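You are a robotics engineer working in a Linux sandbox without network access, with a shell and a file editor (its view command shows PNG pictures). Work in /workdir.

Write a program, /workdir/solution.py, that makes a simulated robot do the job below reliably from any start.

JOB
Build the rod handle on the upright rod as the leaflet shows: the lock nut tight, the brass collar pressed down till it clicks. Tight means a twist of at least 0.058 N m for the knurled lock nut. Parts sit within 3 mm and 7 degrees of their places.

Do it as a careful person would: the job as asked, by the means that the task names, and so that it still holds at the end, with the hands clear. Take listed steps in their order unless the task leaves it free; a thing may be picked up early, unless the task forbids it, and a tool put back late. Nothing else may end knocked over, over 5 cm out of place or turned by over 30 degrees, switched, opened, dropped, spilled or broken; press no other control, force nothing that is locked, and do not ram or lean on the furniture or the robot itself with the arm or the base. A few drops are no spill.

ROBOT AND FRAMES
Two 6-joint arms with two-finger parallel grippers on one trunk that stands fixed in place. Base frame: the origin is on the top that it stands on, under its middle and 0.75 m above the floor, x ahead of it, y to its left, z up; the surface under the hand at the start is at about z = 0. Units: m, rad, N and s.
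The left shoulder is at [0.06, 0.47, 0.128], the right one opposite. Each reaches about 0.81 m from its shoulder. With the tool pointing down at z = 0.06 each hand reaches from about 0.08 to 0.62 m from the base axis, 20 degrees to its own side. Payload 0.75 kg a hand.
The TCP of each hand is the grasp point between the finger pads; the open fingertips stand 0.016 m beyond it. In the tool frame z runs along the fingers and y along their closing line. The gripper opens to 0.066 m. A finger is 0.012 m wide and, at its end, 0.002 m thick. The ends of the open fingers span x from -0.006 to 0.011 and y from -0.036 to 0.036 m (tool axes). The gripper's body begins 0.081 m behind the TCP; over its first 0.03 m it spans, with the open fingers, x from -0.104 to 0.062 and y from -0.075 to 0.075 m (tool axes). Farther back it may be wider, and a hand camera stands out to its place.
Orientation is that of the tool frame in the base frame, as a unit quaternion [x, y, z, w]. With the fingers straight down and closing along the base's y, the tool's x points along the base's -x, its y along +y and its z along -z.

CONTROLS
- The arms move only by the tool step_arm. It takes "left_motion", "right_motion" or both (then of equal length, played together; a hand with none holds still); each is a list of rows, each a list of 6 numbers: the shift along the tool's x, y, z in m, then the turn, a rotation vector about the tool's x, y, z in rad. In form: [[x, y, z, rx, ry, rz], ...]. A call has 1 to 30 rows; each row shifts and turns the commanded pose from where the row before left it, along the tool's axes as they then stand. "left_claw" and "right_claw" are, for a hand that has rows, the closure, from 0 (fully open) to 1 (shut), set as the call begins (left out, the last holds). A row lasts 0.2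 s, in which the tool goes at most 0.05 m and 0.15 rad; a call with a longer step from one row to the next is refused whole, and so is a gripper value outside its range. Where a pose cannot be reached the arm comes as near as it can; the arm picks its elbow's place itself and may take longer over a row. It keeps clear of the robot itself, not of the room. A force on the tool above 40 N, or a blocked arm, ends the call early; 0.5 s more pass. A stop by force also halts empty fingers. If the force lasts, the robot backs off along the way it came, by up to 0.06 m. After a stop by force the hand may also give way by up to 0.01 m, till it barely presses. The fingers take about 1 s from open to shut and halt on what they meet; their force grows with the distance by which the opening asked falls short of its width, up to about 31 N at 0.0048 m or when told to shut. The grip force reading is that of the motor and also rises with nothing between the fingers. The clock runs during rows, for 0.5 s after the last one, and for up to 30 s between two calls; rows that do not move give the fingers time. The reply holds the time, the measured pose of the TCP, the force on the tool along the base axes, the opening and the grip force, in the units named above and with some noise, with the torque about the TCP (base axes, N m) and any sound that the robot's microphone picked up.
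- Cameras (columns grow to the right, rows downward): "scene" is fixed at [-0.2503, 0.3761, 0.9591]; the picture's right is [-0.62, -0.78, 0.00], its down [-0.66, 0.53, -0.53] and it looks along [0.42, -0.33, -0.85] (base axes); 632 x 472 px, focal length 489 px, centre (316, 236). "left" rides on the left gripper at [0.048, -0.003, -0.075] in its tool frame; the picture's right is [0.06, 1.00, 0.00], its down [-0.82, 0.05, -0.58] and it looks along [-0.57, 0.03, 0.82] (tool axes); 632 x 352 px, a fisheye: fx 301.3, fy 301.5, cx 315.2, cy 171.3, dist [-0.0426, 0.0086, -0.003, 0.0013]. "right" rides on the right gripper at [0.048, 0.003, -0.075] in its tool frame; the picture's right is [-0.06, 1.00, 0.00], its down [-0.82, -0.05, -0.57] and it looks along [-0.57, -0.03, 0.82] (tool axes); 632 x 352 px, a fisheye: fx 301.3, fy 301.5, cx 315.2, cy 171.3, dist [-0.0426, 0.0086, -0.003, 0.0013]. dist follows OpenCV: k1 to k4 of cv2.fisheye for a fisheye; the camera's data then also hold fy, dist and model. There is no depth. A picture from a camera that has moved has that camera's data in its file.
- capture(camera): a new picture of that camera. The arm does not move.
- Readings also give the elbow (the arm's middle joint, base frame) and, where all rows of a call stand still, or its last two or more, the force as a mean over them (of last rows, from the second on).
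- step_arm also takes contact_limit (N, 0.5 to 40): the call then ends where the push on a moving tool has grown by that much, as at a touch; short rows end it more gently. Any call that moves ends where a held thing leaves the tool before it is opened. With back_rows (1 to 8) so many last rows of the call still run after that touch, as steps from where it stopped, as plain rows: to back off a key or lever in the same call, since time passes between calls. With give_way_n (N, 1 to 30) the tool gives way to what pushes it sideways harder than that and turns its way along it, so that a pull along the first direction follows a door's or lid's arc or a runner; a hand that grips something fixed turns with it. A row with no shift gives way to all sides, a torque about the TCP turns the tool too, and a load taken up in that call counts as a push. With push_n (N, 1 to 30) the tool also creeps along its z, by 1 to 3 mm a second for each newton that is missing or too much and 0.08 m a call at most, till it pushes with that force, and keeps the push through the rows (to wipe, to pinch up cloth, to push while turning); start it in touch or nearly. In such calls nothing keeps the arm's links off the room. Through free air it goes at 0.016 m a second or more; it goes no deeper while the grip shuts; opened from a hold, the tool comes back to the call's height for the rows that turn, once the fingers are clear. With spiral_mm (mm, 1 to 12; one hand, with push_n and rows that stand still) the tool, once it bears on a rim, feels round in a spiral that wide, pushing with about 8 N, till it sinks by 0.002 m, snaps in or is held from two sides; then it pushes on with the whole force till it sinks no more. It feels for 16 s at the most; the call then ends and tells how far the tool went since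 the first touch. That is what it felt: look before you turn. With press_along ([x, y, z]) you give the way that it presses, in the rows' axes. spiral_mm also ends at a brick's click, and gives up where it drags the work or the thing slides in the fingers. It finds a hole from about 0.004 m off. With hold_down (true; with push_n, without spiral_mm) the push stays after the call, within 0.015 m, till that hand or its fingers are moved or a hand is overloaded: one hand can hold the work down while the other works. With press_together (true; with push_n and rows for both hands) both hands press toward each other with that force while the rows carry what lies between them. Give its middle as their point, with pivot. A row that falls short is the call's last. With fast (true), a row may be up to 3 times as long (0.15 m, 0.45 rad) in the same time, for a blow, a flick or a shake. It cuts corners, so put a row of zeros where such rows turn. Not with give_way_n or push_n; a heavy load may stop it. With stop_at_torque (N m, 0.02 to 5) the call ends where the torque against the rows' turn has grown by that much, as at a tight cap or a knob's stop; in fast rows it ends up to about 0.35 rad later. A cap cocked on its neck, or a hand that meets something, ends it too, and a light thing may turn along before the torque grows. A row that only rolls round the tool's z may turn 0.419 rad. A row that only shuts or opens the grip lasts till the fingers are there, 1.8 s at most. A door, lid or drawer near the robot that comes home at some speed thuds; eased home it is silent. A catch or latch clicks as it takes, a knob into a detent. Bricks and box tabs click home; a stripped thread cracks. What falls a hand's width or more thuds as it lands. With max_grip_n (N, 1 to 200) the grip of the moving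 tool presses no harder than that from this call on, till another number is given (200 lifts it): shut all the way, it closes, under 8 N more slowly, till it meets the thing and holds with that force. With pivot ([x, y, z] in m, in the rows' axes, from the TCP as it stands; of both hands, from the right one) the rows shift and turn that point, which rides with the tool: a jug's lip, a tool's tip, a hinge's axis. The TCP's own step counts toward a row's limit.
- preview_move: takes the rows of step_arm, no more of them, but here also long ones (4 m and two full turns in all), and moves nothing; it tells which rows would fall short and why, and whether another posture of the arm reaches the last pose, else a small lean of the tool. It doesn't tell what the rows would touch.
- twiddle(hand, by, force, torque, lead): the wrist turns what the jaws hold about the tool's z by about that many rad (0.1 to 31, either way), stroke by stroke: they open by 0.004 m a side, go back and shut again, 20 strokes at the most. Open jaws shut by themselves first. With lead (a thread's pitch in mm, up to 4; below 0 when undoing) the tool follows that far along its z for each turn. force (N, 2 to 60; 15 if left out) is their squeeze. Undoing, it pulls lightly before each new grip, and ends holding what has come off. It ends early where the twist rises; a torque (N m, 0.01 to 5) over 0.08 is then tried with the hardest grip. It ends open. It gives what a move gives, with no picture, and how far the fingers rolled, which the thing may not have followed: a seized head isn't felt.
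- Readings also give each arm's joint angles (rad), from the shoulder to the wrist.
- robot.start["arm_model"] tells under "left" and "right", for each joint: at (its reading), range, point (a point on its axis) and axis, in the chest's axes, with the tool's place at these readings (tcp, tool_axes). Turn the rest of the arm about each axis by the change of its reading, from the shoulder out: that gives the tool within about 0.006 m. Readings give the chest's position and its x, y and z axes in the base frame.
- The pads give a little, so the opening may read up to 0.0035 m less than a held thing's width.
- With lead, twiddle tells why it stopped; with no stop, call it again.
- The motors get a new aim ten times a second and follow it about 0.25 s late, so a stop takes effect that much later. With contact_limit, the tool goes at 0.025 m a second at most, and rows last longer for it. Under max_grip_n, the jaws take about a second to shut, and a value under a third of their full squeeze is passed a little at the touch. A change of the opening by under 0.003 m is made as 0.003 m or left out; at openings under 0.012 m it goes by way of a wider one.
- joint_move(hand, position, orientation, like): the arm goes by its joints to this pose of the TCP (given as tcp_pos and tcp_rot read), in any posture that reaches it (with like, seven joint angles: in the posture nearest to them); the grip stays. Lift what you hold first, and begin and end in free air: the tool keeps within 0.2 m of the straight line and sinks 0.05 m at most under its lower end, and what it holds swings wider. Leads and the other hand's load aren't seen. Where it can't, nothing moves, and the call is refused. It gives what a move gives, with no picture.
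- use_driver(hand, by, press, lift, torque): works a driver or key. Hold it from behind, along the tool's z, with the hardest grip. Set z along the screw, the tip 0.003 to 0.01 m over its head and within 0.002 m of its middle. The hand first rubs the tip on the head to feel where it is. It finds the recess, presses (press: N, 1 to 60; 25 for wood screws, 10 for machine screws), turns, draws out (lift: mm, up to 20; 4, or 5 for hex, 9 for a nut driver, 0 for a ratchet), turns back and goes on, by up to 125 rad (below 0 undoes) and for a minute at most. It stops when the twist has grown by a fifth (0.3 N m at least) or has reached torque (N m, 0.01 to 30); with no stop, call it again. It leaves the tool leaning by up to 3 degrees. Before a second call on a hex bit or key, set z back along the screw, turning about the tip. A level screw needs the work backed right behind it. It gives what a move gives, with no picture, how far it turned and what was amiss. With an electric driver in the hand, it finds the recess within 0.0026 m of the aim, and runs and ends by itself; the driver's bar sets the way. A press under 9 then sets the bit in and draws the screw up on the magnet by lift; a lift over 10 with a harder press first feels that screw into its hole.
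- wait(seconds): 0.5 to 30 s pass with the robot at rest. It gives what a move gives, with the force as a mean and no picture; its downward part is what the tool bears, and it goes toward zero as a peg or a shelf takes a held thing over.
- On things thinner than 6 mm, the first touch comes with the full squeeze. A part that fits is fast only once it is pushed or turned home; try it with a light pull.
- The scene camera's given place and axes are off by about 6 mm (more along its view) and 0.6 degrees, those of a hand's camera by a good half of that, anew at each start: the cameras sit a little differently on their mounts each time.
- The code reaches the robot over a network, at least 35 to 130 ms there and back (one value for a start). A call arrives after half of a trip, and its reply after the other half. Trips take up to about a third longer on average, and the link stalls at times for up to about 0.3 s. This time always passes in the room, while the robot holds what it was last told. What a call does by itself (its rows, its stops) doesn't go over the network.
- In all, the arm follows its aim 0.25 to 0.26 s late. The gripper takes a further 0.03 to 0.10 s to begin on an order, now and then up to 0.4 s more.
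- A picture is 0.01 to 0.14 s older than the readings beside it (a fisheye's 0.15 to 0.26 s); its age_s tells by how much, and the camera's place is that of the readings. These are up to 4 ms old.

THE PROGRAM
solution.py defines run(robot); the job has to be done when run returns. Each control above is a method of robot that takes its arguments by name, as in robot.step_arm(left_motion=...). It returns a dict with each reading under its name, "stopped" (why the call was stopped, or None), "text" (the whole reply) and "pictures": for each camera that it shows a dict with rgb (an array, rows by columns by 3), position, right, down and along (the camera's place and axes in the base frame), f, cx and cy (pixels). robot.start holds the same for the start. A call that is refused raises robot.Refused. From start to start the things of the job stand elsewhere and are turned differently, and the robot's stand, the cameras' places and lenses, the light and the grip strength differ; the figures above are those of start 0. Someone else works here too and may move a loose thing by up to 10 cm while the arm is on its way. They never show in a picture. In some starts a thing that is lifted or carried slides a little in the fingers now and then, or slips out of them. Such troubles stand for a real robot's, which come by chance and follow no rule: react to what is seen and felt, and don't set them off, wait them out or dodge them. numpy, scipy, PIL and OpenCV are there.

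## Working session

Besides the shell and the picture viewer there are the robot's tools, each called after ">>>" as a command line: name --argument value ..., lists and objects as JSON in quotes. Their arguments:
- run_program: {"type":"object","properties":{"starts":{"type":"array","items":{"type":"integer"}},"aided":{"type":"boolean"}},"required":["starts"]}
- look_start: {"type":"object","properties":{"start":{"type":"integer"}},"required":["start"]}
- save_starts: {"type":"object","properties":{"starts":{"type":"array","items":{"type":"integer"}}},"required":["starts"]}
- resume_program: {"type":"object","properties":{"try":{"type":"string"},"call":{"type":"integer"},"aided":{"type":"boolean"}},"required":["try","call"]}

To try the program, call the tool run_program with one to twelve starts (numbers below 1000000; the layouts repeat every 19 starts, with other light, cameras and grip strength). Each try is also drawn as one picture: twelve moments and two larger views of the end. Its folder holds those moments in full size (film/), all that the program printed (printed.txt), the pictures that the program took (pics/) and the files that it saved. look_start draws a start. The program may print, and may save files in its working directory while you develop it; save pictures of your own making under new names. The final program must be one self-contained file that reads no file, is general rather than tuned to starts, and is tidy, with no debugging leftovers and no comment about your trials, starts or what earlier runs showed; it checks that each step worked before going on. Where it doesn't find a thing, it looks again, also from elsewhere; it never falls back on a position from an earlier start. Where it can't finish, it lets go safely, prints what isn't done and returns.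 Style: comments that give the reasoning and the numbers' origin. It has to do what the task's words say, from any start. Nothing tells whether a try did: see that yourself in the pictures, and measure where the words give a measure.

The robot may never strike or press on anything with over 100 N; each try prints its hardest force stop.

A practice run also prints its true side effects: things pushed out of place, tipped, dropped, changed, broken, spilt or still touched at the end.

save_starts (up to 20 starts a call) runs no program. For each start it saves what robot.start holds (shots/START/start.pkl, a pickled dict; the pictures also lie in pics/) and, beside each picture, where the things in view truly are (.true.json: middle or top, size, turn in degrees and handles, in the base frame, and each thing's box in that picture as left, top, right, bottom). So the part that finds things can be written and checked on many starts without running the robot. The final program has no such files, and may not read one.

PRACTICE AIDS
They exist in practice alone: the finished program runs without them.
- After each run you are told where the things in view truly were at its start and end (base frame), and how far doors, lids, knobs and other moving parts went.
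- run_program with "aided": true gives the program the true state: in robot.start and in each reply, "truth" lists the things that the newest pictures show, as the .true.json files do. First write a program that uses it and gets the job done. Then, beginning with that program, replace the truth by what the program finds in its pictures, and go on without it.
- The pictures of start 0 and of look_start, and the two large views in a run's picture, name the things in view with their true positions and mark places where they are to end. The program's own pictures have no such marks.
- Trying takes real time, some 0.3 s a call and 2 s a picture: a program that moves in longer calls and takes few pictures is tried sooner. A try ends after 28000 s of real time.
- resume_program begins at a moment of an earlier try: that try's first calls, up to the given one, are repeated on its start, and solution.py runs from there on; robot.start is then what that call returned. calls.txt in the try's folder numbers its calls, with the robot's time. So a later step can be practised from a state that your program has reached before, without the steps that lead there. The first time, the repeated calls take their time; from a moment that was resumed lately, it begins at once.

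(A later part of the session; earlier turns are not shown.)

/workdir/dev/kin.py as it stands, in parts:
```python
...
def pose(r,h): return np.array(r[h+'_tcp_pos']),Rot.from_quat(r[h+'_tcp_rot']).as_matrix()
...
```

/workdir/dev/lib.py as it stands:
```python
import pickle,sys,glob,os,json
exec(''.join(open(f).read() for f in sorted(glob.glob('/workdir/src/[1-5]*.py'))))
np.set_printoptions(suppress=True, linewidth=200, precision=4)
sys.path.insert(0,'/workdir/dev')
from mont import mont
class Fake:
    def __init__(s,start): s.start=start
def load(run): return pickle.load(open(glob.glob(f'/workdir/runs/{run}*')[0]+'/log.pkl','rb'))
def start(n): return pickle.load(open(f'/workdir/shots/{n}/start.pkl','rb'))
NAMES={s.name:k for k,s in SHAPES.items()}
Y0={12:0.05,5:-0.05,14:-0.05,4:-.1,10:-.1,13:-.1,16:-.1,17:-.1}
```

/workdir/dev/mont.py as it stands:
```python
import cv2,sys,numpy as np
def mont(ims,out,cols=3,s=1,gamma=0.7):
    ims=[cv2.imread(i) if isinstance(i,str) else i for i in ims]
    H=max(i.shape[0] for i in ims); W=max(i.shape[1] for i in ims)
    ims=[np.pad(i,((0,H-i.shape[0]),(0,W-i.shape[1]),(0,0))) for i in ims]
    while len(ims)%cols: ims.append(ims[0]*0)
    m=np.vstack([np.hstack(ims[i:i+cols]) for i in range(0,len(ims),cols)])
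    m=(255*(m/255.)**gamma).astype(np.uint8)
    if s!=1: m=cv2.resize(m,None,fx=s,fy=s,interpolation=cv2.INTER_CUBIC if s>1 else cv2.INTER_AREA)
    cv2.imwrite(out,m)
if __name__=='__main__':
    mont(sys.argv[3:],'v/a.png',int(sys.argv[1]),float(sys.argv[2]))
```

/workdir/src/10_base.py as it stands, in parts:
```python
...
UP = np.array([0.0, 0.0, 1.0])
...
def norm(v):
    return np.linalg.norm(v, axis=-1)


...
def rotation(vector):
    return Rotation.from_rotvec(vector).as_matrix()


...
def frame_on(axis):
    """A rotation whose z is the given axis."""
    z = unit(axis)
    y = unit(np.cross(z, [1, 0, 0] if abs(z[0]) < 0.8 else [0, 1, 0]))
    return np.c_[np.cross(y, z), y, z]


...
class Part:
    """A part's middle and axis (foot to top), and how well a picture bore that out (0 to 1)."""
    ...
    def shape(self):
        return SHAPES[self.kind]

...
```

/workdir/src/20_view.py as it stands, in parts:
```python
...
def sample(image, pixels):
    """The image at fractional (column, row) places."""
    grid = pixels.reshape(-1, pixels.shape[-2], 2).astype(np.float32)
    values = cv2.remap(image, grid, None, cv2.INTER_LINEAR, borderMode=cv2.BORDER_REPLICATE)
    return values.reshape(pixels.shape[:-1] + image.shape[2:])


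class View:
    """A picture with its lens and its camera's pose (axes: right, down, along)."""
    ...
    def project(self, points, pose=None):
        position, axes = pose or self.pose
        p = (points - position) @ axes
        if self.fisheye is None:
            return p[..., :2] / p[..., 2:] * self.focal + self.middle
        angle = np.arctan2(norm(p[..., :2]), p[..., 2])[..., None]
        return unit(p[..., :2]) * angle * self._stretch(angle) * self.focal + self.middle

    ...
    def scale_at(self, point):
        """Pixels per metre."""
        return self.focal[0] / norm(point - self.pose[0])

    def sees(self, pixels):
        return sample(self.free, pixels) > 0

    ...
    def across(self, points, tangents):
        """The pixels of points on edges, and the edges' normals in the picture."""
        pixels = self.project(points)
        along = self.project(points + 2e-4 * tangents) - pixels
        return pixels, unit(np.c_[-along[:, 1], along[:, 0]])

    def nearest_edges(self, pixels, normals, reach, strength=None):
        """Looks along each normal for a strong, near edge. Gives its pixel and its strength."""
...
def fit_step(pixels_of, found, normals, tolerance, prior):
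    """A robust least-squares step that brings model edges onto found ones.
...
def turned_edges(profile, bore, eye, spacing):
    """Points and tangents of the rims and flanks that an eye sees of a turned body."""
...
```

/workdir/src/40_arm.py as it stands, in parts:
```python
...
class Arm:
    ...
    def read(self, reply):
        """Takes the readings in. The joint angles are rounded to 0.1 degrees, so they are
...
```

>>> run_program --starts '[19,20,23,24,27,29,31,32,33,34,35,36]' --aided true

```text
start 19: the program ran to its end; ended at 60 s after 48 calls; force stops 0; side effects: none; picture: runs/015_start19/film.png
truly, at the start (base frame, m): rubber butt ring middle [0.204, 0.209, 0.016], turned -93.0 degrees; pale cork ring middle [0.196, 0.264, 0.016], turned -17.0 degrees; pale cork ring middle [0.265, 0.243, 0.016], turned -12.0 degrees; dark cork ring middle [0.077, 0.219, 0.016], turned 7.0 degrees; pale cork ring middle [0.308, -0.031, 0.014], turned -124.0 degrees; dark cork ring middle [0.023, 0.284, 0.006], turned 138.0 degrees; reel seat middle [0.334, -0.203, 0.021], turned -90.0 degrees; sliding hood middle [0.116, -0.209, 0.017], turned 39.0 degrees; dark cork ring middle [0.281, 0.124, 0.016], turned 39.0 degrees; pale cork ring middle [0.019, 0.198, 0.006], turned -40.0 degrees; cork nose cone middle [0.311, -0.093, 0.016], turned 156.0 degrees; knurled lock nut middle [0.057, -0.151, 0.012], turned 176.0 degrees; brass collar middle [0.035, -0.202, 0.005], turned 33.0 degrees; rod stand middle [0.183, 0.0, 0.125], turned -90.0 degrees; rod work board middle [0.183, 0.0, 0.008], turned -90.0 degrees; leaflet middle [0.461, -0.266, 0.133], turned -86.0 degrees
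truly, at the end (base frame, m): rubber butt ring middle [0.204, 0.209, 0.016], turned -93.0 degrees; pale cork ring middle [0.196, 0.264, 0.016], turned -17.0 degrees; pale cork ring middle [0.265, 0.243, 0.016], turned -12.0 degrees; dark cork ring middle [0.077, 0.219, 0.016], turned 7.0 degrees; pale cork ring middle [0.308, -0.031, 0.014], turned -124.0 degrees; dark cork ring middle [0.023, 0.284, 0.006], turned 138.0 degrees; reel seat middle [0.334, -0.203, 0.021], turned -90.0 degrees; sliding hood middle [0.116, -0.209, 0.017], turned 39.0 degrees; dark cork ring middle [0.281, 0.124, 0.016], turned 39.0 degrees; pale cork ring middle [0.019, 0.198, 0.006], turned -40.0 degrees; cork nose cone middle [0.311, -0.093, 0.016], turned 156.0 degrees; knurled lock nut middle [0.057, -0.151, 0.012], turned 176.0 degrees; brass collar middle [0.035, -0.202, 0.005], turned 33.0 degrees; leaflet middle [0.461, -0.266, 0.133], turned -86.0 degrees; paint box middle [0.449, -0.69, 0.008], turned -175.0 degrees

start 20: the program ran to its end; ended at 60 s after 48 calls; force stops 0; side effects: none; picture: runs/015_start20/film.png
truly, at the start (base frame, m): rubber butt ring middle [0.101, 0.233, 0.016], turned -26.0 degrees; pale cork ring middle [0.055, 0.12, 0.013], turned 31.0 degrees; pale cork ring middle [0.342, 0.314, 0.006], turned -86.0 degrees; dark cork ring middle [0.207, 0.247, 0.016], turned -88.0 degrees; pale cork ring middle [0.209, -0.156, 0.016], turned -63.0 degrees; dark cork ring middle [0.021, 0.205, 0.006], turned 45.0 degrees; reel seat middle [0.225, -0.251, 0.043], turned 108.0 degrees; sliding hood middle [0.169, -0.244, 0.017], turned -2.0 degrees; dark cork ring middle [0.272, 0.07, 0.016], turned -110.0 degrees; pale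 cork ring middle [0.085, 0.326, 0.006], turned 10.0 degrees; cork nose cone middle [0.31, -0.056, 0.017], turned 29.0 degrees; knurled lock nut middle [0.065, -0.232, 0.016], turned 106.0 degrees; brass collar middle [0.12, -0.252, 0.015], turned -118.0 degrees; rod stand middle [0.183, 0.0, 0.125], turned -90.0 degrees; rod work board middle [0.183, 0.0, 0.008], turned -90.0 degrees; leaflet middle [0.471, -0.282, 0.133], turned -87.0 degrees
truly, at the end (base frame, m): rubber butt ring middle [0.101, 0.233, 0.016], turned -26.0 degrees; pale cork ring middle [0.055, 0.12, 0.013], turned 31.0 degrees; pale cork ring middle [0.342, 0.314, 0.006], turned -86.0 degrees; dark cork ring middle [0.207, 0.247, 0.016], turned -88.0 degrees; pale cork ring middle [0.209, -0.156, 0.016], turned -63.0 degrees; dark cork ring middle [0.021, 0.205, 0.006], turned 45.0 degrees; reel seat middle [0.225, -0.251, 0.043], turned 108.0 degrees; sliding hood middle [0.169, -0.244, 0.017], turned -2.0 degrees; dark cork ring middle [0.272, 0.07, 0.016], turned -110.0 degrees; pale cork ring middle [0.085, 0.326, 0.006], turned 10.0 degrees; cork nose cone middle [0.31, -0.056, 0.017], turned 29.0 degrees; knurled lock nut middle [0.065, -0.232, 0.016], turned 106.0 degrees; brass collar middle [0.12, -0.252, 0.015], turned -118.0 degrees; leaflet middle [0.471, -0.282, 0.133], turned -87.0 degrees; paint box middle [0.449, -0.69, 0.008], turned -175.0 degrees

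start 23: the program ran to its end; ended at 60 s after 48 calls; force stops 0; side effects: none; picture: runs/015_start23/film.png
truly, at the start (base frame, m): rubber butt ring middle [0.098, 0.135, 0.016], turned -134.0 degrees; pale cork ring middle [0.076, 0.033, 0.016], turned -172.0 degrees; pale cork ring middle [0.223, 0.139, 0.016], turned 20.0 degrees; dark cork ring middle [0.163, 0.095, 0.016], turned -90.0 degrees; pale cork ring middle [0.308, 0.165, 0.014], turned -119.0 degrees; dark cork ring middle [0.019, 0.133, 0.006], turned 2.0 degrees; reel seat middle [0.289, -0.178, 0.043], turned 136.0 degrees; sliding hood middle [0.179, -0.367, 0.017], turned -34.0 degrees; dark cork ring middle [0.258, 0.063, 0.016], turned 6.0 degrees; pale cork ring middle [0.205, 0.029, 0.016], turned -171.0 degrees; cork nose cone middle [0.234, -0.206, 0.02], turned 8.0 degrees; knurled lock nut middle [0.14, -0.245, 0.016], turned -115.0 degrees; brass collar middle [0.148, 0.014, 0.015], turned 71.0 degrees; leaflet middle [0.43, -0.349, 0.133], turned -89.0 degrees; rod stand middle [0.183, -0.1, 0.125], turned -90.0 degrees; rod work board middle [0.183, -0.1, 0.008], turned -90.0 degrees
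truly, at the end (base frame, m): rubber butt ring middle [0.098, 0.135, 0.016], turned -134.0 degrees; pale cork ring middle [0.076, 0.033, 0.016], turned -172.0 degrees; pale cork ring middle [0.223, 0.139, 0.016], turned 20.0 degrees; dark cork ring middle [0.163, 0.095, 0.016], turned -90.0 degrees; pale cork ring middle [0.308, 0.165, 0.014], turned -119.0 degrees; dark cork ring middle [0.019, 0.133, 0.006], turned 2.0 degrees; reel seat middle [0.289, -0.178, 0.043], turned 136.0 degrees; sliding hood middle [0.179, -0.367, 0.017], turned -34.0 degrees; dark cork ring middle [0.258, 0.063, 0.016], turned 6.0 degrees; pale cork ring middle [0.205, 0.029, 0.016], turned -171.0 degrees; cork nose cone middle [0.234, -0.206, 0.02], turned 8.0 degrees; knurled lock nut middle [0.14, -0.245, 0.016], turned -115.0 degrees; brass collar middle [0.148, 0.014, 0.015], turned 71.0 degrees; leaflet middle [0.43, -0.349, 0.133], turned -89.0 degrees

start 24: the program ran to its end; ended at 59 s after 48 calls; force stops 0; side effects: none; picture: runs/015_start24/film.png
truly, at the start (base frame, m): rubber butt ring middle [0.189, 0.22, 0.016], turned -126.0 degrees; pale cork ring middle [0.119, 0.092, 0.016], turned -108.0 degrees; pale cork ring middle [0.342, 0.103, 0.006], turned -121.0 degrees; dark cork ring middle [0.087, 0.276, 0.006], turned -19.0 degrees; pale cork ring middle [0.31, 0.254, 0.006], turned -153.0 degrees; dark cork ring middle [0.034, 0.167, 0.006], turned -135.0 degrees; reel seat middle [0.297, -0.194, 0.043], turned 83.0 degrees; sliding hood middle [0.053, -0.235, 0.013], turned -54.0 degrees; dark cork ring middle [0.247, 0.078, 0.016], turned -12.0 degrees; pale cork ring middle [0.144, 0.15, 0.016], turned -17.0 degrees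; cork nose cone middle [0.225, -0.151, 0.02], turned 162.0 degrees; knurled lock nut middle [0.168, -0.238, 0.016], turned 150.0 degrees; brass collar middle [0.1, -0.323, 0.015], turned -133.0 degrees; rod stand middle [0.183, -0.05, 0.125], turned -90.0 degrees; rod work board middle [0.183, -0.05, 0.008], turned -90.0 degrees; leaflet middle [0.511, -0.306, 0.133], turned -97.0 degrees
truly, at the end (base frame, m): rubber butt ring middle [0.189, 0.22, 0.016], turned -126.0 degrees; pale cork ring middle [0.119, 0.092, 0.016], turned -108.0 degrees; pale cork ring middle [0.342, 0.103, 0.006], turned -121.0 degrees; dark cork ring middle [0.087, 0.276, 0.006], turned -19.0 degrees; pale cork ring middle [0.31, 0.254, 0.006], turned -153.0 degrees; dark cork ring middle [0.034, 0.167, 0.006], turned -135.0 degrees; reel seat middle [0.297, -0.194, 0.043], turned 83.0 degrees; sliding hood middle [0.053, -0.235, 0.013], turned -54.0 degrees; dark cork ring middle [0.247, 0.078, 0.016], turned -12.0 degrees; pale cork ring middle [0.144, 0.15, 0.016], turned -17.0 degrees; cork nose cone middle [0.225, -0.151, 0.02], turned 162.0 degrees; knurled lock nut middle [0.168, -0.238, 0.016], turned 150.0 degrees; brass collar middle [0.1, -0.323, 0.015], turned -133.0 degrees; leaflet middle [0.511, -0.306, 0.133], turned -97.0 degrees; paint box middle [0.449, -0.74, 0.008], turned -175.0 degrees

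start 27: the program ran to its end; ended at 63 s after 48 calls; force stops 0; side effects: none; picture: runs/015_start27/film.png
truly, at the start (base frame, m): rubber butt ring middle [0.097, 0.261, 0.016], turned -179.0 degrees; pale cork ring middle [0.122, 0.113, 0.016], turned -114.0 degrees; pale cork ring middle [0.28, 0.172, 0.016], turned 178.0 degrees; dark cork ring middle [0.021, 0.255, 0.006], turned 154.0 degrees; pale cork ring middle [0.332, 0.137, 0.006], turned -76.0 degrees; dark cork ring middle [0.019, 0.323, 0.006], turned 121.0 degrees; reel seat middle [0.209, -0.185, 0.043], turned 88.0 degrees; sliding hood middle [0.032, 0.164, 0.007], turned 36.0 degrees; dark cork ring middle [0.293, 0.065, 0.016], turned 94.0 degrees; pale cork ring middle [0.107, 0.173, 0.016], turned -92.0 degrees; cork nose cone middle [0.251, -0.263, 0.02], turned -126.0 degrees; knurled lock nut middle [0.127, -0.187, 0.016], turned 93.0 degrees; brass collar middle [0.182, -0.121, 0.015], turned -166.0 degrees; rod stand middle [0.183, 0.0, 0.125], turned -90.0 degrees; rod work board middle [0.183, 0.0, 0.008], turned -90.0 degrees; leaflet middle [0.508, -0.253, 0.133], turned -100.0 degrees
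truly, at the end (base frame, m): rubber butt ring middle [0.097, 0.261, 0.016], turned -179.0 degrees; pale cork ring middle [0.122, 0.113, 0.016], turned -114.0 degrees; pale cork ring middle [0.28, 0.172, 0.016], turned 178.0 degrees; dark cork ring middle [0.021, 0.255, 0.006], turned 154.0 degrees; pale cork ring middle [0.332, 0.137, 0.006], turned -76.0 degrees; dark cork ring middle [0.019, 0.323, 0.006], turned 121.0 degrees; reel seat middle [0.209, -0.185, 0.043], turned 88.0 degrees; sliding hood middle [0.032, 0.164, 0.007], turned 36.0 degrees; dark cork ring middle [0.293, 0.065, 0.016], turned 94.0 degrees; pale cork ring middle [0.107, 0.173, 0.016], turned -92.0 degrees; cork nose cone middle [0.251, -0.263, 0.02], turned -126.0 degrees; knurled lock nut middle [0.127, -0.187, 0.016], turned 93.0 degrees; brass collar middle [0.182, -0.121, 0.015], turned -166.0 degrees; leaflet middle [0.508, -0.253, 0.133], turned -100.0 degrees; paint box middle [0.449, -0.69, 0.008], turned -175.0 degrees

start 29: the program ran to its end; ended at 57 s after 48 calls; force stops 0; side effects: none; picture: runs/015_start29/film.png
truly, at the start (base frame, m): rubber butt ring middle [0.114, 0.018, 0.016], turned 159.0 degrees; pale cork ring middle [0.145, 0.085, 0.016], turned 129.0 degrees; pale cork ring middle [0.289, 0.219, 0.006], turned -57.0 degrees; dark cork ring middle [0.08, 0.11, 0.016], turned -11.0 degrees; pale cork ring middle [0.316, 0.166, 0.012], turned 65.0 degrees; dark cork ring middle [0.168, 0.137, 0.016], turned 103.0 degrees; reel seat middle [0.366, -0.28, 0.012], turned 86.0 degrees; sliding hood middle [0.178, -0.258, 0.017], turned 48.0 degrees; dark cork ring middle [0.293, 0.111, 0.016], turned 37.0 degrees; pale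 cork ring middle [0.021, 0.125, 0.006], turned 165.0 degrees; cork nose cone middle [0.228, -0.305, 0.02], turned -90.0 degrees; knurled lock nut middle [0.018, -0.163, 0.006], turned 94.0 degrees; brass collar middle [0.088, -0.22, 0.015], turned -109.0 degrees; steel parts dish middle [0.629, 0.5, 0.021], turned 90.0 degrees; leaflet middle [0.519, -0.356, 0.133], turned -101.0 degrees; rod stand middle [0.183, -0.1, 0.125], turned -90.0 degrees
truly, at the end (base frame, m): rubber butt ring middle [0.114, 0.018, 0.016], turned 159.0 degrees; pale cork ring middle [0.145, 0.085, 0.016], turned 129.0 degrees; pale cork ring middle [0.289, 0.219, 0.006], turned -57.0 degrees; dark cork ring middle [0.08, 0.11, 0.016], turned -11.0 degrees; pale cork ring middle [0.316, 0.166, 0.012], turned 65.0 degrees; dark cork ring middle [0.168, 0.137, 0.016], turned 103.0 degrees; reel seat middle [0.366, -0.28, 0.012], turned 86.0 degrees; sliding hood middle [0.178, -0.258, 0.017], turned 48.0 degrees; dark cork ring middle [0.293, 0.111, 0.016], turned 37.0 degrees; pale cork ring middle [0.021, 0.125, 0.006], turned 165.0 degrees; cork nose cone middle [0.228, -0.305, 0.02], turned -90.0 degrees; knurled lock nut middle [0.018, -0.163, 0.006], turned 94.0 degrees; brass collar middle [0.088, -0.22, 0.015], turned -109.0 degrees; leaflet middle [0.519, -0.356, 0.133], turned -101.0 degrees

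start 31: the program ran to its end; ended at 56 s after 48 calls; force stops 0; side effects: none; picture: runs/015_start31/film.png
truly, at the start (base frame, m): rubber butt ring middle [0.148, 0.217, 0.016], turned -75.0 degrees; pale cork ring middle [0.029, 0.103, 0.006], turned 129.0 degrees; pale cork ring middle [0.271, 0.182, 0.016], turned 84.0 degrees; dark cork ring middle [0.098, 0.332, 0.016], turned -33.0 degrees; pale cork ring middle [0.33, 0.359, 0.006], turned 158.0 degrees; dark cork ring middle [0.018, 0.324, 0.006], turned -150.0 degrees; reel seat middle [0.368, -0.016, 0.012], turned 69.0 degrees; sliding hood middle [0.018, -0.128, 0.007], turned 89.0 degrees; dark cork ring middle [0.31, 0.272, 0.013], turned -163.0 degrees; pale cork ring middle [0.141, 0.27, 0.016], turned -23.0 degrees; cork nose cone middle [0.311, 0.089, 0.017], turned -162.0 degrees; knurled lock nut middle [0.157, -0.113, 0.016], turned 17.0 degrees; brass collar middle [0.143, -0.211, 0.015], turned -112.0 degrees; paint box middle [0.449, -0.64, 0.008], turned -175.0 degrees; art brush middle [0.634, -0.638, 0.126], turned 140.0 degrees; art brush middle [0.644, -0.632, 0.126], turned 108.0 degrees
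truly, at the end (base frame, m): rubber butt ring middle [0.148, 0.217, 0.016], turned -75.0 degrees; pale cork ring middle [0.029, 0.103, 0.006], turned 129.0 degrees; pale cork ring middle [0.271, 0.182, 0.016], turned 84.0 degrees; dark cork ring middle [0.098, 0.332, 0.016], turned -33.0 degrees; pale cork ring middle [0.33, 0.359, 0.006], turned 158.0 degrees; dark cork ring middle [0.018, 0.324, 0.006], turned -150.0 degrees; reel seat middle [0.368, -0.016, 0.012], turned 69.0 degrees; sliding hood middle [0.018, -0.128, 0.007], turned 89.0 degrees; dark cork ring middle [0.31, 0.272, 0.013], turned -163.0 degrees; pale cork ring middle [0.141, 0.27, 0.016], turned -23.0 degrees; cork nose cone middle [0.311, 0.089, 0.017], turned -162.0 degrees; knurled lock nut middle [0.157, -0.113, 0.016], turned 17.0 degrees; brass collar middle [0.143, -0.211, 0.015], turned -112.0 degrees; paint box middle [0.449, -0.64, 0.008], turned -175.0 degrees; leaflet middle [0.509, -0.197, 0.133], turned -93.0 degrees

start 32: the program ran to its end; ended at 62 s after 48 calls; force stops 0; side effects: none; picture: runs/015_start32/film.png
truly, at the start (base frame, m): rubber butt ring middle [0.124, 0.181, 0.016], turned 150.0 degrees; pale cork ring middle [0.023, 0.081, 0.006], turned -106.0 degrees; pale cork ring middle [0.281, -0.061, 0.016], turned -33.0 degrees; dark cork ring middle [0.163, 0.095, 0.016], turned -90.0 degrees; pale cork ring middle [0.214, 0.061, 0.016], turned -100.0 degrees; dark cork ring middle [0.109, 0.095, 0.016], turned 164.0 degrees; reel seat middle [0.253, -0.208, 0.043], turned -99.0 degrees; sliding hood middle [0.185, -0.223, 0.017], turned -63.0 degrees; dark cork ring middle [0.3, 0.167, 0.016], turned 106.0 degrees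; pale cork ring middle [0.029, 0.19, 0.006], turned -65.0 degrees; cork nose cone middle [0.316, -0.119, 0.015], turned 95.0 degrees; knurled lock nut middle [0.126, 0.035, 0.016], turned -145.0 degrees; brass collar middle [0.144, -0.28, 0.015], turned -84.0 degrees; leaflet middle [0.457, -0.338, 0.133], turned -93.0 degrees; rod stand middle [0.183, -0.1, 0.125], turned -90.0 degrees; rod work board middle [0.183, -0.1, 0.008], turned -90.0 degrees
truly, at the end (base frame, m): rubber butt ring middle [0.124, 0.181, 0.016], turned 150.0 degrees; pale cork ring middle [0.023, 0.081, 0.006], turned -106.0 degrees; pale cork ring middle [0.281, -0.061, 0.016], turned -33.0 degrees; dark cork ring middle [0.163, 0.095, 0.016], turned -90.0 degrees; pale cork ring middle [0.214, 0.061, 0.016], turned -100.0 degrees; dark cork ring middle [0.109, 0.095, 0.016], turned 164.0 degrees; reel seat middle [0.253, -0.208, 0.043], turned -99.0 degrees; sliding hood middle [0.185, -0.223, 0.017], turned -63.0 degrees; dark cork ring middle [0.3, 0.167, 0.016], turned 106.0 degrees; pale cork ring middle [0.029, 0.19, 0.006], turned -65.0 degrees; cork nose cone middle [0.316, -0.119, 0.015], turned 95.0 degrees; knurled lock nut middle [0.126, 0.035, 0.016], turned -145.0 degrees; brass collar middle [0.144, -0.28, 0.015], turned -84.0 degrees; leaflet middle [0.457, -0.338, 0.133], turned -93.0 degrees

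start 33: the program ran to its end; ended at 62 s after 48 calls; force stops 0; side effects: none; picture: runs/015_start33/film.png
truly, at the start (base frame, m): rubber butt ring middle [0.046, 0.275, 0.006], turned 14.0 degrees; pale cork ring middle [0.043, 0.164, 0.006], turned -119.0 degrees; pale cork ring middle [0.316, 0.04, 0.012], turned -112.0 degrees; dark cork ring middle [0.163, 0.145, 0.016], turned -90.0 degrees; pale cork ring middle [0.264, 0.132, 0.016], turned 108.0 degrees; dark cork ring middle [0.095, 0.183, 0.016], turned 79.0 degrees; reel seat middle [0.27, -0.26, 0.043], turned -83.0 degrees; sliding hood middle [0.205, -0.247, 0.017], turned 33.0 degrees; dark cork ring middle [0.25, -0.164, 0.016], turned -88.0 degrees; pale cork ring middle [0.079, 0.102, 0.016], turned 98.0 degrees; cork nose cone middle [0.32, -0.272, 0.015], turned 169.0 degrees; knurled lock nut middle [0.026, -0.251, 0.006], turned 72.0 degrees; brass collar middle [0.08, -0.309, 0.015], turned -101.0 degrees; leaflet middle [0.469, -0.285, 0.133], turned -95.0 degrees; rod stand middle [0.183, -0.05, 0.125], turned -90.0 degrees; rod work board middle [0.183, -0.05, 0.008], turned -90.0 degrees
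truly, at the end (base frame, m): rubber butt ring middle [0.046, 0.275, 0.006], turned 14.0 degrees; pale cork ring middle [0.043, 0.164, 0.006], turned -119.0 degrees; pale cork ring middle [0.316, 0.04, 0.012], turned -112.0 degrees; dark cork ring middle [0.163, 0.145, 0.016], turned -90.0 degrees; pale cork ring middle [0.264, 0.132, 0.016], turned 108.0 degrees; dark cork ring middle [0.095, 0.183, 0.016], turned 79.0 degrees; reel seat middle [0.27, -0.26, 0.043], turned -83.0 degrees; sliding hood middle [0.205, -0.247, 0.017], turned 33.0 degrees; dark cork ring middle [0.25, -0.164, 0.016], turned -88.0 degrees; pale cork ring middle [0.079, 0.102, 0.016], turned 98.0 degrees; cork nose cone middle [0.32, -0.272, 0.015], turned 169.0 degrees; knurled lock nut middle [0.026, -0.251, 0.006], turned 72.0 degrees; brass collar middle [0.08, -0.309, 0.015], turned -101.0 degrees; leaflet middle [0.469, -0.285, 0.133], turned -95.0 degrees; paint box middle [0.449, -0.74, 0.008], turned -175.0 degrees

start 34: the program ran to its end; ended at 62 s after 48 calls; force stops 0; side effects: none; picture: runs/015_start34/film.png
truly, at the start (base frame, m): rubber butt ring middle [0.104, 0.21, 0.016], turned -120.0 degrees; pale cork ring middle [0.041, 0.195, 0.006], turned -20.0 degrees; pale cork ring middle [0.335, 0.061, 0.006], turned 113.0 degrees; dark cork ring middle [0.185, 0.278, 0.016], turned 148.0 degrees; pale cork ring middle [0.288, 0.288, 0.016], turned -128.0 degrees; dark cork ring middle [0.026, 0.284, 0.006], turned -19.0 degrees; reel seat middle [0.208, -0.256, 0.043], turned -162.0 degrees; sliding hood middle [0.156, -0.262, 0.017], turned -150.0 degrees; dark cork ring middle [0.283, 0.146, 0.016], turned -119.0 degrees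; pale cork ring middle [0.028, 0.134, 0.006], turned -41.0 degrees; cork nose cone middle [0.281, -0.188, 0.02], turned 9.0 degrees; knurled lock nut middle [0.055, -0.226, 0.012], turned 180.0 degrees; brass collar middle [0.208, -0.161, 0.015], turned -128.0 degrees; rod stand middle [0.183, 0.0, 0.125], turned -90.0 degrees; rod work board middle [0.183, 0.0, 0.008], turned -90.0 degrees; leaflet middle [0.472, -0.233, 0.133], turned -82.0 degrees
truly, at the end (base frame, m): rubber butt ring middle [0.104, 0.21, 0.016], turned -120.0 degrees; pale cork ring middle [0.041, 0.195, 0.006], turned -20.0 degrees; pale cork ring middle [0.335, 0.061, 0.006], turned 113.0 degrees; dark cork ring middle [0.185, 0.278, 0.016], turned 148.0 degrees; pale cork ring middle [0.288, 0.288, 0.016], turned -128.0 degrees; dark cork ring middle [0.026, 0.284, 0.006], turned -19.0 degrees; reel seat middle [0.208, -0.256, 0.043], turned -162.0 degrees; sliding hood middle [0.156, -0.262, 0.017], turned -150.0 degrees; dark cork ring middle [0.283, 0.146, 0.016], turned -119.0 degrees; pale cork ring middle [0.028, 0.134, 0.006], turned -41.0 degrees; cork nose cone middle [0.281, -0.188, 0.02], turned 9.0 degrees; knurled lock nut middle [0.055, -0.226, 0.012], turned 180.0 degrees; brass collar middle [0.208, -0.161, 0.015], turned -128.0 degrees; leaflet middle [0.472, -0.233, 0.133], turned -82.0 degrees; paint box middle [0.449, -0.69, 0.008], turned -175.0 degrees

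start 35: the program ran to its end; ended at 59 s after 48 calls; force stops 0; side effects: none; picture: runs/015_start35/film.png
truly, at the start (base frame, m): rubber butt ring middle [0.03, -0.119, 0.006], turned -136.0 degrees; pale cork ring middle [0.176, 0.012, 0.016], turned 153.0 degrees; pale cork ring middle [0.309, 0.138, 0.014], turned 149.0 degrees; dark cork ring middle [0.208, 0.178, 0.016], turned 93.0 degrees; pale cork ring middle [0.225, 0.058, 0.016], turned 170.0 degrees; dark cork ring middle [0.112, 0.145, 0.016], turned 77.0 degrees; reel seat middle [0.386, -0.119, 0.012], turned 118.0 degrees; sliding hood middle [0.165, -0.305, 0.017], turned 73.0 degrees; dark cork ring middle [0.345, 0.0, 0.006], turned -21.0 degrees; pale cork ring middle [0.082, 0.094, 0.016], turned -41.0 degrees; cork nose cone middle [0.242, -0.252, 0.02], turned 11.0 degrees; knurled lock nut middle [0.118, -0.296, 0.016], turned 159.0 degrees; brass collar middle [0.147, -0.353, 0.015], turned -4.0 degrees; leaflet middle [0.511, -0.354, 0.133], turned -87.0 degrees; rod stand middle [0.183, -0.1, 0.125], turned -90.0 degrees; rod work board middle [0.183, -0.1, 0.008], turned -90.0 degrees
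truly, at the end (base frame, m): rubber butt ring middle [0.03, -0.119, 0.006], turned -136.0 degrees; pale cork ring middle [0.176, 0.012, 0.016], turned 153.0 degrees; pale cork ring middle [0.309, 0.138, 0.014], turned 149.0 degrees; dark cork ring middle [0.208, 0.178, 0.016], turned 93.0 degrees; pale cork ring middle [0.225, 0.058, 0.016], turned 170.0 degrees; dark cork ring middle [0.112, 0.145, 0.016], turned 77.0 degrees; reel seat middle [0.386, -0.119, 0.012], turned 118.0 degrees; sliding hood middle [0.165, -0.305, 0.017], turned 73.0 degrees; dark cork ring middle [0.345, 0.0, 0.006], turned -21.0 degrees; pale cork ring middle [0.082, 0.094, 0.016], turned -41.0 degrees; cork nose cone middle [0.242, -0.252, 0.02], turned 11.0 degrees; knurled lock nut middle [0.118, -0.296, 0.016], turned 159.0 degrees; brass collar middle [0.147, -0.353, 0.015], turned -4.0 degrees; leaflet middle [0.511, -0.354, 0.133], turned -87.0 degrees

start 36: the program ran to its end; ended at 64 s after 48 calls; force stops 0; side effects: none; picture: runs/015_start36/film.png
truly, at the start (base frame, m): rubber butt ring middle [0.135, 0.107, 0.016], turned 116.0 degrees; pale cork ring middle [0.088, 0.228, 0.006], turned -139.0 degrees; pale cork ring middle [0.275, 0.023, 0.016], turned 116.0 degrees; dark cork ring middle [0.189, 0.086, 0.016], turned -45.0 degrees; pale cork ring middle [0.313, -0.143, 0.012], turned -109.0 degrees; dark cork ring middle [0.065, 0.109, 0.016], turned -142.0 degrees; reel seat middle [0.258, -0.233, 0.043], turned -7.0 degrees; sliding hood middle [0.08, -0.291, 0.017], turned -67.0 degrees; dark cork ring middle [0.272, 0.229, 0.006], turned -37.0 degrees; pale cork ring middle [0.163, 0.16, 0.016], turned -90.0 degrees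; cork nose cone middle [0.328, -0.021, 0.01], turned -153.0 degrees; knurled lock nut middle [0.191, -0.287, 0.016], turned 103.0 degrees; brass collar middle [0.018, -0.175, 0.005], turned -174.0 degrees; rod stand middle [0.183, -0.1, 0.125], turned -90.0 degrees; rod work board middle [0.183, -0.1, 0.008], turned -90.0 degrees; leaflet middle [0.507, -0.374, 0.133], turned -97.0 degrees
truly, at the end (base frame, m): rubber butt ring middle [0.135, 0.107, 0.016], turned 116.0 degrees; pale cork ring middle [0.088, 0.228, 0.006], turned -139.0 degrees; pale cork ring middle [0.275, 0.023, 0.016], turned 116.0 degrees; dark cork ring middle [0.189, 0.086, 0.016], turned -45.0 degrees; pale cork ring middle [0.313, -0.143, 0.012], turned -109.0 degrees; dark cork ring middle [0.065, 0.109, 0.016], turned -142.0 degrees; reel seat middle [0.258, -0.233, 0.043], turned -7.0 degrees; sliding hood middle [0.08, -0.291, 0.017], turned -67.0 degrees; dark cork ring middle [0.272, 0.229, 0.006], turned -37.0 degrees; pale cork ring middle [0.163, 0.16, 0.016], turned -90.0 degrees; cork nose cone middle [0.328, -0.021, 0.01], turned -153.0 degrees; knurled lock nut middle [0.191, -0.287, 0.016], turned 103.0 degrees; brass collar middle [0.018, -0.175, 0.005], turned -174.0 degrees; leaflet middle [0.507, -0.374, 0.133], turned -97.0 degrees
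```

```bash
cd /workdir; ls runs; for d in runs/01[5-9]* runs/02*; do echo $d $(grep look $d/debug.txt | awk '{printf "%s ", $7}') $(tail -1 $d/debug.txt | cut -d']' -f1); done
```

```text
002_start11
003_start11
004_start11
005_start11
006_start18
006_start9
007_start9
008_start9
009_start9
010_start9
011_start9
012_start9
013_start9
014_start9
015_start19
015_start20
015_start23
015_start24
015_start27
015_start29
015_start31
015_start32
015_start33
015_start34
015_start35
015_start36
runs/015_start19 462 320 290 149 43 149 282 473 320 275 126 250 130 276 [46 57s 83r
runs/015_start20 493 320 295 176 52 151 278 468 354 254 186 216 157 279 [46 57s 86r
runs/015_start23 439 330 289 154 50 128 297 408 304 265 194 219 131 280 [46 57s 88r
runs/015_start24 444 301 287 153 49 147 275 477 321 287 166 219 145 287 [46 56s 84r
runs/015_start27 507 312 292 190 48 142 301 483 353 278 154 214 155 279 [46 60s 97r
runs/015_start29 477 342 266 187 48 142 311 428 287 223 131 215 153 288 [46 54s 88r
runs/015_start31 456 348 278 184 44 147 288 321 302 256 141 198 132 286 [46 53s 85r
runs/015_start32 440 333 281 154 45 145 271 445 324 261 180 224 134 276 [46 59s 90r
runs/015_start33 435 331 286 207 41 143 298 450 328 252 130 223 158 299 [46 58s 94r
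runs/015_start34 475 306 283 192 38 140 297 350 260 257 164 132 101 231 [46 58s 84r
runs/015_start35 455 353 314 206 46 119 294 421 281 261 136 216 128 269 [46 56s 92r
runs/015_start36 434 340 294 187 50 149 276 427 307 268 139 221 128 268 [46 60s 93r
runs/02*grep: runs/02*/debug.txt: No such file or directory
tail: cannot open 'runs/02*/debug.txt' for reading: No such file or directory
```

```bash
cd /workdir && ls -l --time-style=full-iso runs/015*/log.pkl | awk '{print $7}' | cut -c1-8 | tr '\n' ' '; python3 dev/mont.py 3 0.8 $(ls runs/015_start19/pics/*.png | tail -n +4 | head -15)
```

```text
01:19:03 01:19:06 01:18:36 01:19:00 01:18:41 01:18:36 01:18:05 01:18:08 01:18:14 01:19:06 01:18:12 01:18:40 
```

View /workdir/v/a.png

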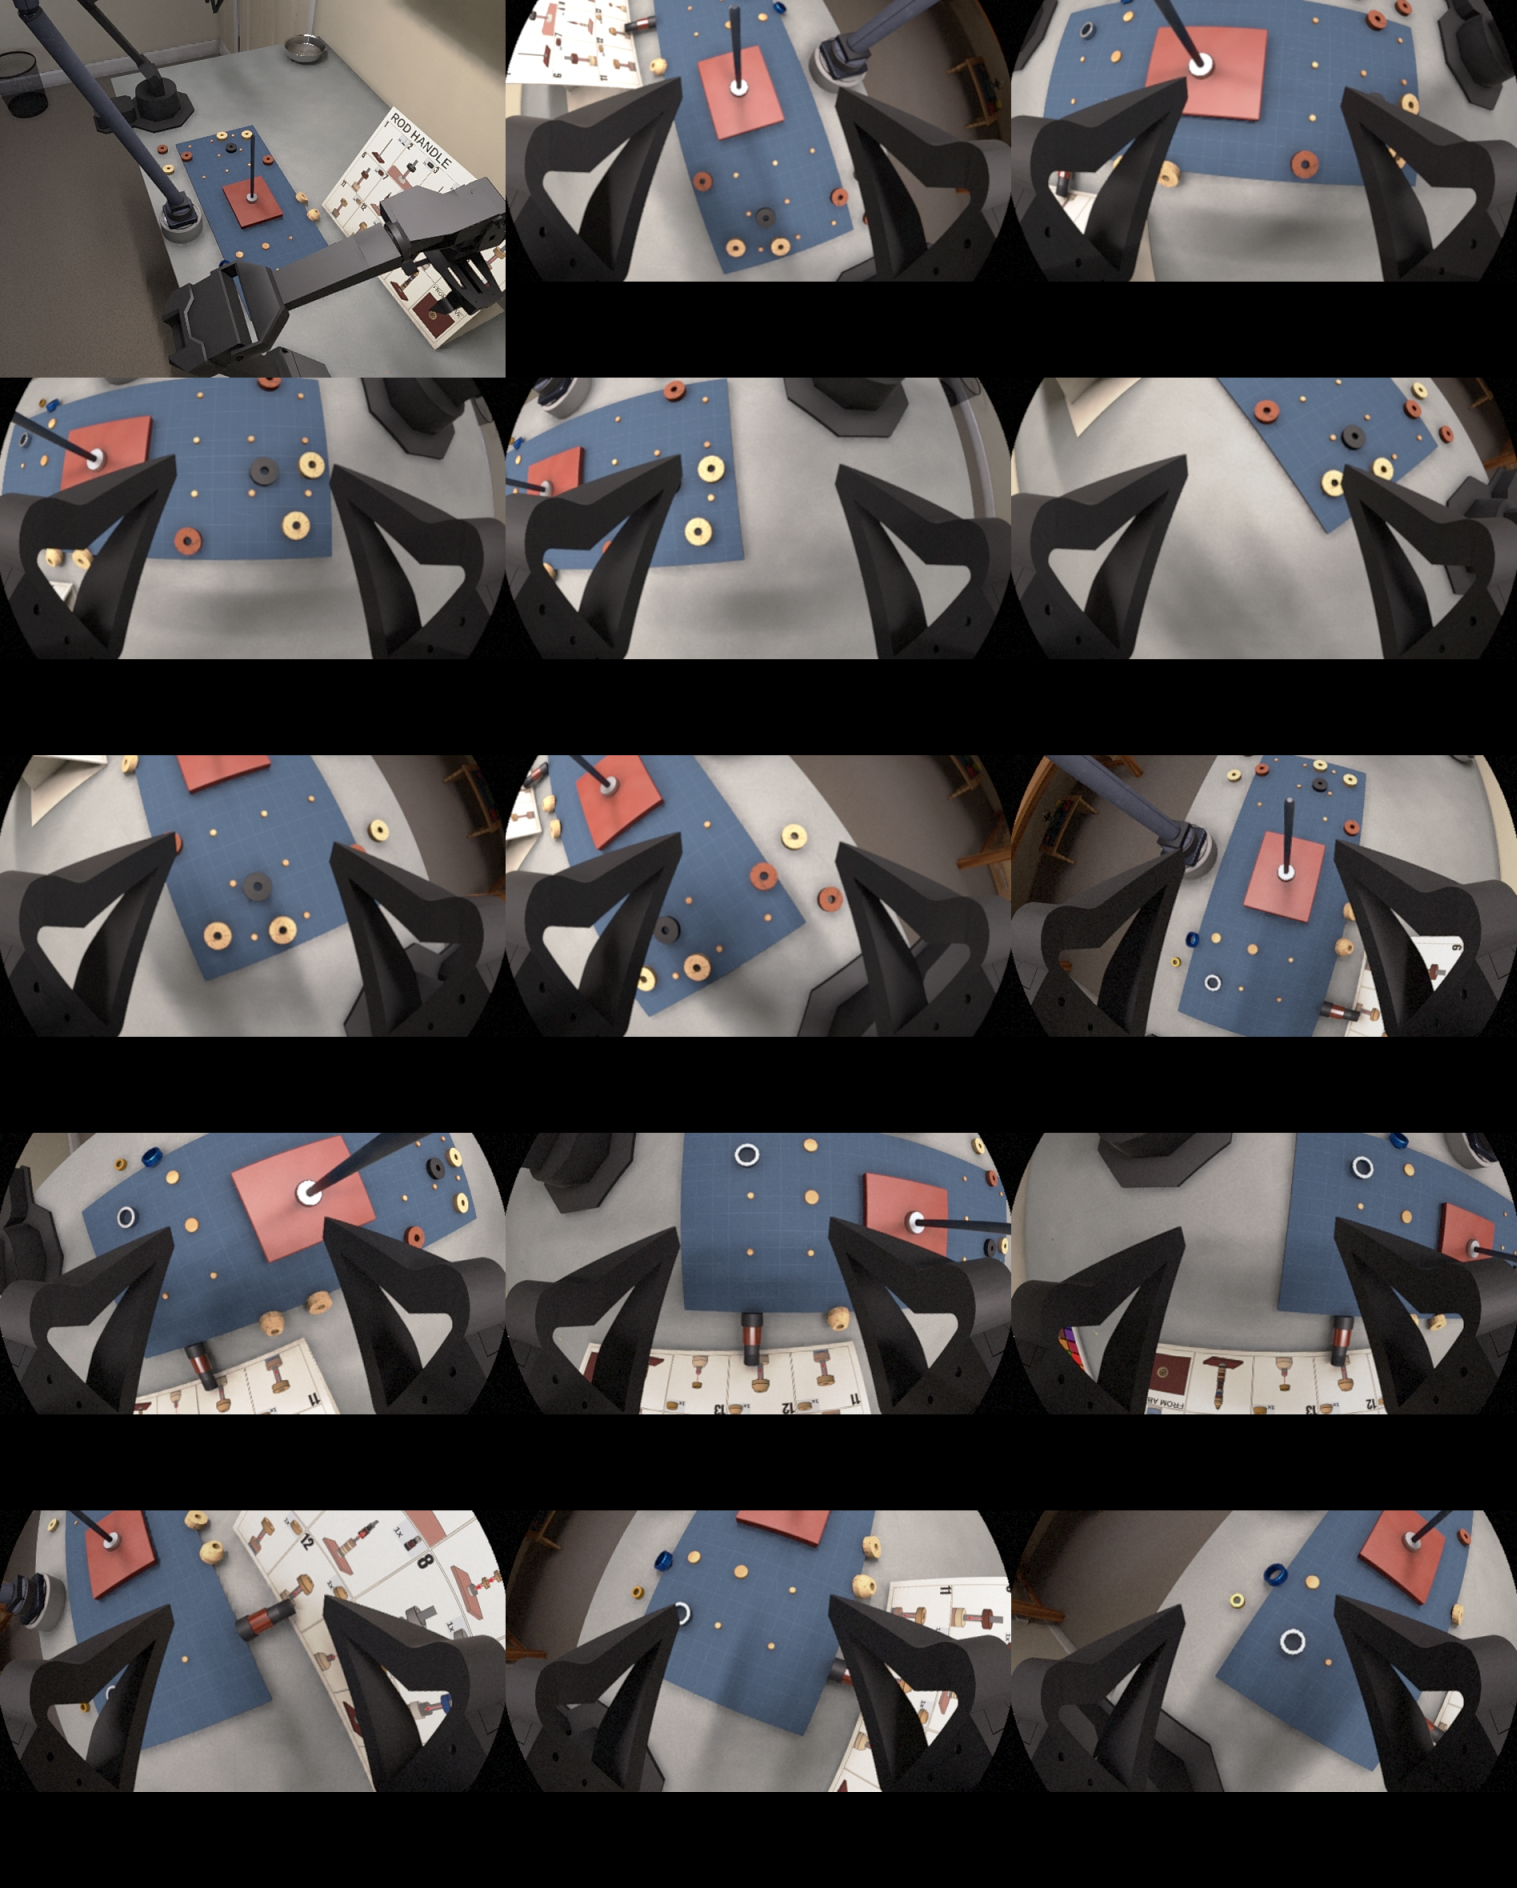

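```bash
cd /workdir && cat > src/30_find.py <<'E'


# ---------------------------------------------------------------------------------------------
# Finding the parts
# ---------------------------------------------------------------------------------------------

def outline_matches(part, view, reach):
    """The part's edge points in free view, their normals, and the nearest edges' pixels and
    strengths."""
    frame = frame_on(part.axis)
    points, tangents = turned_edges(part.shape.profile, part.shape.bore,
                                    (view.pose[0] - part.centre) @ frame,
                                    3 / view.scale_at(part.centre))
    points = part.centre + points @ frame.T
    pixels, normals = view.across(points, tangents @ frame.T)

    def strength(line, half):
        """Only what changes across the model's edge counts, not what changes along it."""
        along = half[..., ::-1] * [1, -1]
        change = [norm(sample(view.log, line + d) - sample(view.log, line - d))
                  for d in (half, along)]
        return np.maximum(change[0] - 0.7 * change[1], 0)

    found, strengths = view.nearest_edges(pixels, normals, reach, strength)
    seen = view.sees(pixels)
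    return points[seen], normals[seen], found[seen], strengths[seen]


PART_EDGE = 0.05  # relative change per pixel; the grain stays below this


def fit_part(guess, views, reaches, spread=(0.004, 0.004, 0.004, 0.2)):
    """Moves a part till its outline lies on the pictures' edges. `spread` tells how far the
    guess may be off along x, y and z and in its turn. The score is the outline's share found."""
    part, spread = guess, np.repeat(spread, [1, 1, 1, 3])
    for reach in reaches:
        matches = [outline_matches(part, view, reach) for view in views]
        normals, found, strengths = (np.concatenate([m[i] for m in matches]) for i in (1, 2, 3))
        good = strengths > PART_EDGE
        if good.sum() < 8:
            return Part(guess.kind, guess.centre, guess.axis)

        def pixels_of(step):
            turn = rotation(step[3:])
            return np.vstack([view.project((m[0] - part.centre) @ turn.T + part.centre + step[:3])
                              for view, m in zip(views, matches)])[good]

        so_far = np.r_[part.centre - guess.centre, np.cross(guess.axis, part.axis)]
        step = fit_step(pixels_of, found[good], normals[good], reach / 4,
                        lambda s: 3 * (so_far + s) / spread)[0]
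        miss = ((pixels_of(step) - found[good]) * normals[good]).sum(1)
        part = Part(part.kind, part.centre + step[:3], rotation(step[3:]) @ part.axis,
                    np.exp(-(miss / 0.9) ** 2).sum() / len(good))
    return part
E
cat >> dev/lib.py <<'E'
def mkview(e):
    v=View(e['picture'],e['pose']); v.free=np.unpackbits(e['free'])[:v.free.size].reshape(v.free.shape); v.e=e; v.n=e['n']; return v
def true_parts(truth,y0):
    out=[]
    for t in truth:
        if t['name'] in NAMES:
            c=np.array(t['centre'])-[0.183,y0,0]; tl=np.radians(t['tilt']); d=np.array([np.sign(c[0]),0,0]) if abs(c[0])-0.12>abs(c[1])-0.29 else np.array([0,np.sign(c[1]),0])
            p=Part(NAMES[t['name']],c,UP*np.cos(tl)+d*np.sin(tl)); p.t=t; out.append(p)
    return out
def crop(view,parts,centre,half,size=300,col=(0,255,0),gamma=1):
    c=view.project(centre[None])[0]; s=size/(2*half*view.scale_at(centre))
    M=np.array([[s,0,size/2-s*c[0]],[0,s,size/2-s*c[1]]])
    im=cv2.warpAffine(np.asarray(view.e['picture']['rgb'])[...,::-1].astype(np.uint8),M,(size,size),flags=cv2.INTER_CUBIC)
    for p in parts:
        F=frame_on(p.axis); P,_=turned_edges(p.shape.profile,p.shape.bore,(view.pose[0]-p.centre)@F,2*half/size*9)
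        for x in view.project(p.centre+P@F.T): cv2.circle(im,tuple(np.round((M@np.r_[x,1])*8).astype(int).tolist()),6,col,-1,cv2.LINE_AA,3)
    return im
E
cat > dev/t3.py <<'E'
exec(open('dev/lib.py').read())
L=load('007'); V={e['n']:e for e in L if e['call']=='view'}; ims=[]
for n,kind in((37,'rubber'),(52,'rubber'),(118,'pale'),(132,'pale'),(246,'dark'),(268,'seat'),(282,'seat'),(296,'seat'),(303,'hood'),(315,'hood'),(342,'hood'),(349,'nut'),(360,'nut'),(385,'nut'),(263,'dark')):
    v=mkview(V[n]); p=min([p for p in true_parts(V[n]['truth'],0) if p.kind==kind],key=lambda p:norm(p.centre-V[n]['hand'][0]))
    f=fit_part(p,[v],(5,3,2,2)); print(n,kind,((f.centre-p.centre)*1e3).round(1),np.degrees(f.axis[:2]).round(1),round(f.score,2)); ims.append(crop(v,[f],f.centre,0.035 if kind=='seat' else 0.024))
mont(ims,'v/a.png',5,1,0.6)
E
python3 dev/t3.py
```

```text
37 rubber [-0.2  0.1  2.6] [2.1 0.3] 0.73
52 rubber [0.6 0.9 1.9] [1.4 0.6] 0.69
118 pale [-0.2 -0.2  1.9] [2.8 4.4] 0.75
132 pale [-0.6  0.1  0.2] [3.2 4. ] 0.75
246 dark [-0.4  0.2  0.9] [1.4 1.1] 0.79
268 seat [-0.8  1.3 -4.2] [-0.6  0.6] 0.58
282 seat [ 0.   0.2 -1. ] [-1.6  1. ] 0.57
296 seat [0.2 0.6 0.9] [ 0.3 -0.3] 0.62
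303 hood [0.1 0.3 0.4] [ 0.3 -1.6] 0.7
315 hood [-0.9  0.1  0.3] [-0.1 -1.2] 0.68
342 hood [-0.4  0.3  1.1] [ 0.8 -1.6] 0.51
349 nut [-1.1  0.9 -2.9] [ 5.3 -2.5] 0.74
360 nut [-1.3  0.7 -3.1] [ 4.8 -7. ] 0.66
385 nut [-0.5  2.1 -2.5] [ 0.6 -1.5] 0.62
263 dark [0.2 0.1 1.3] [1.7 3.1] 0.62
```

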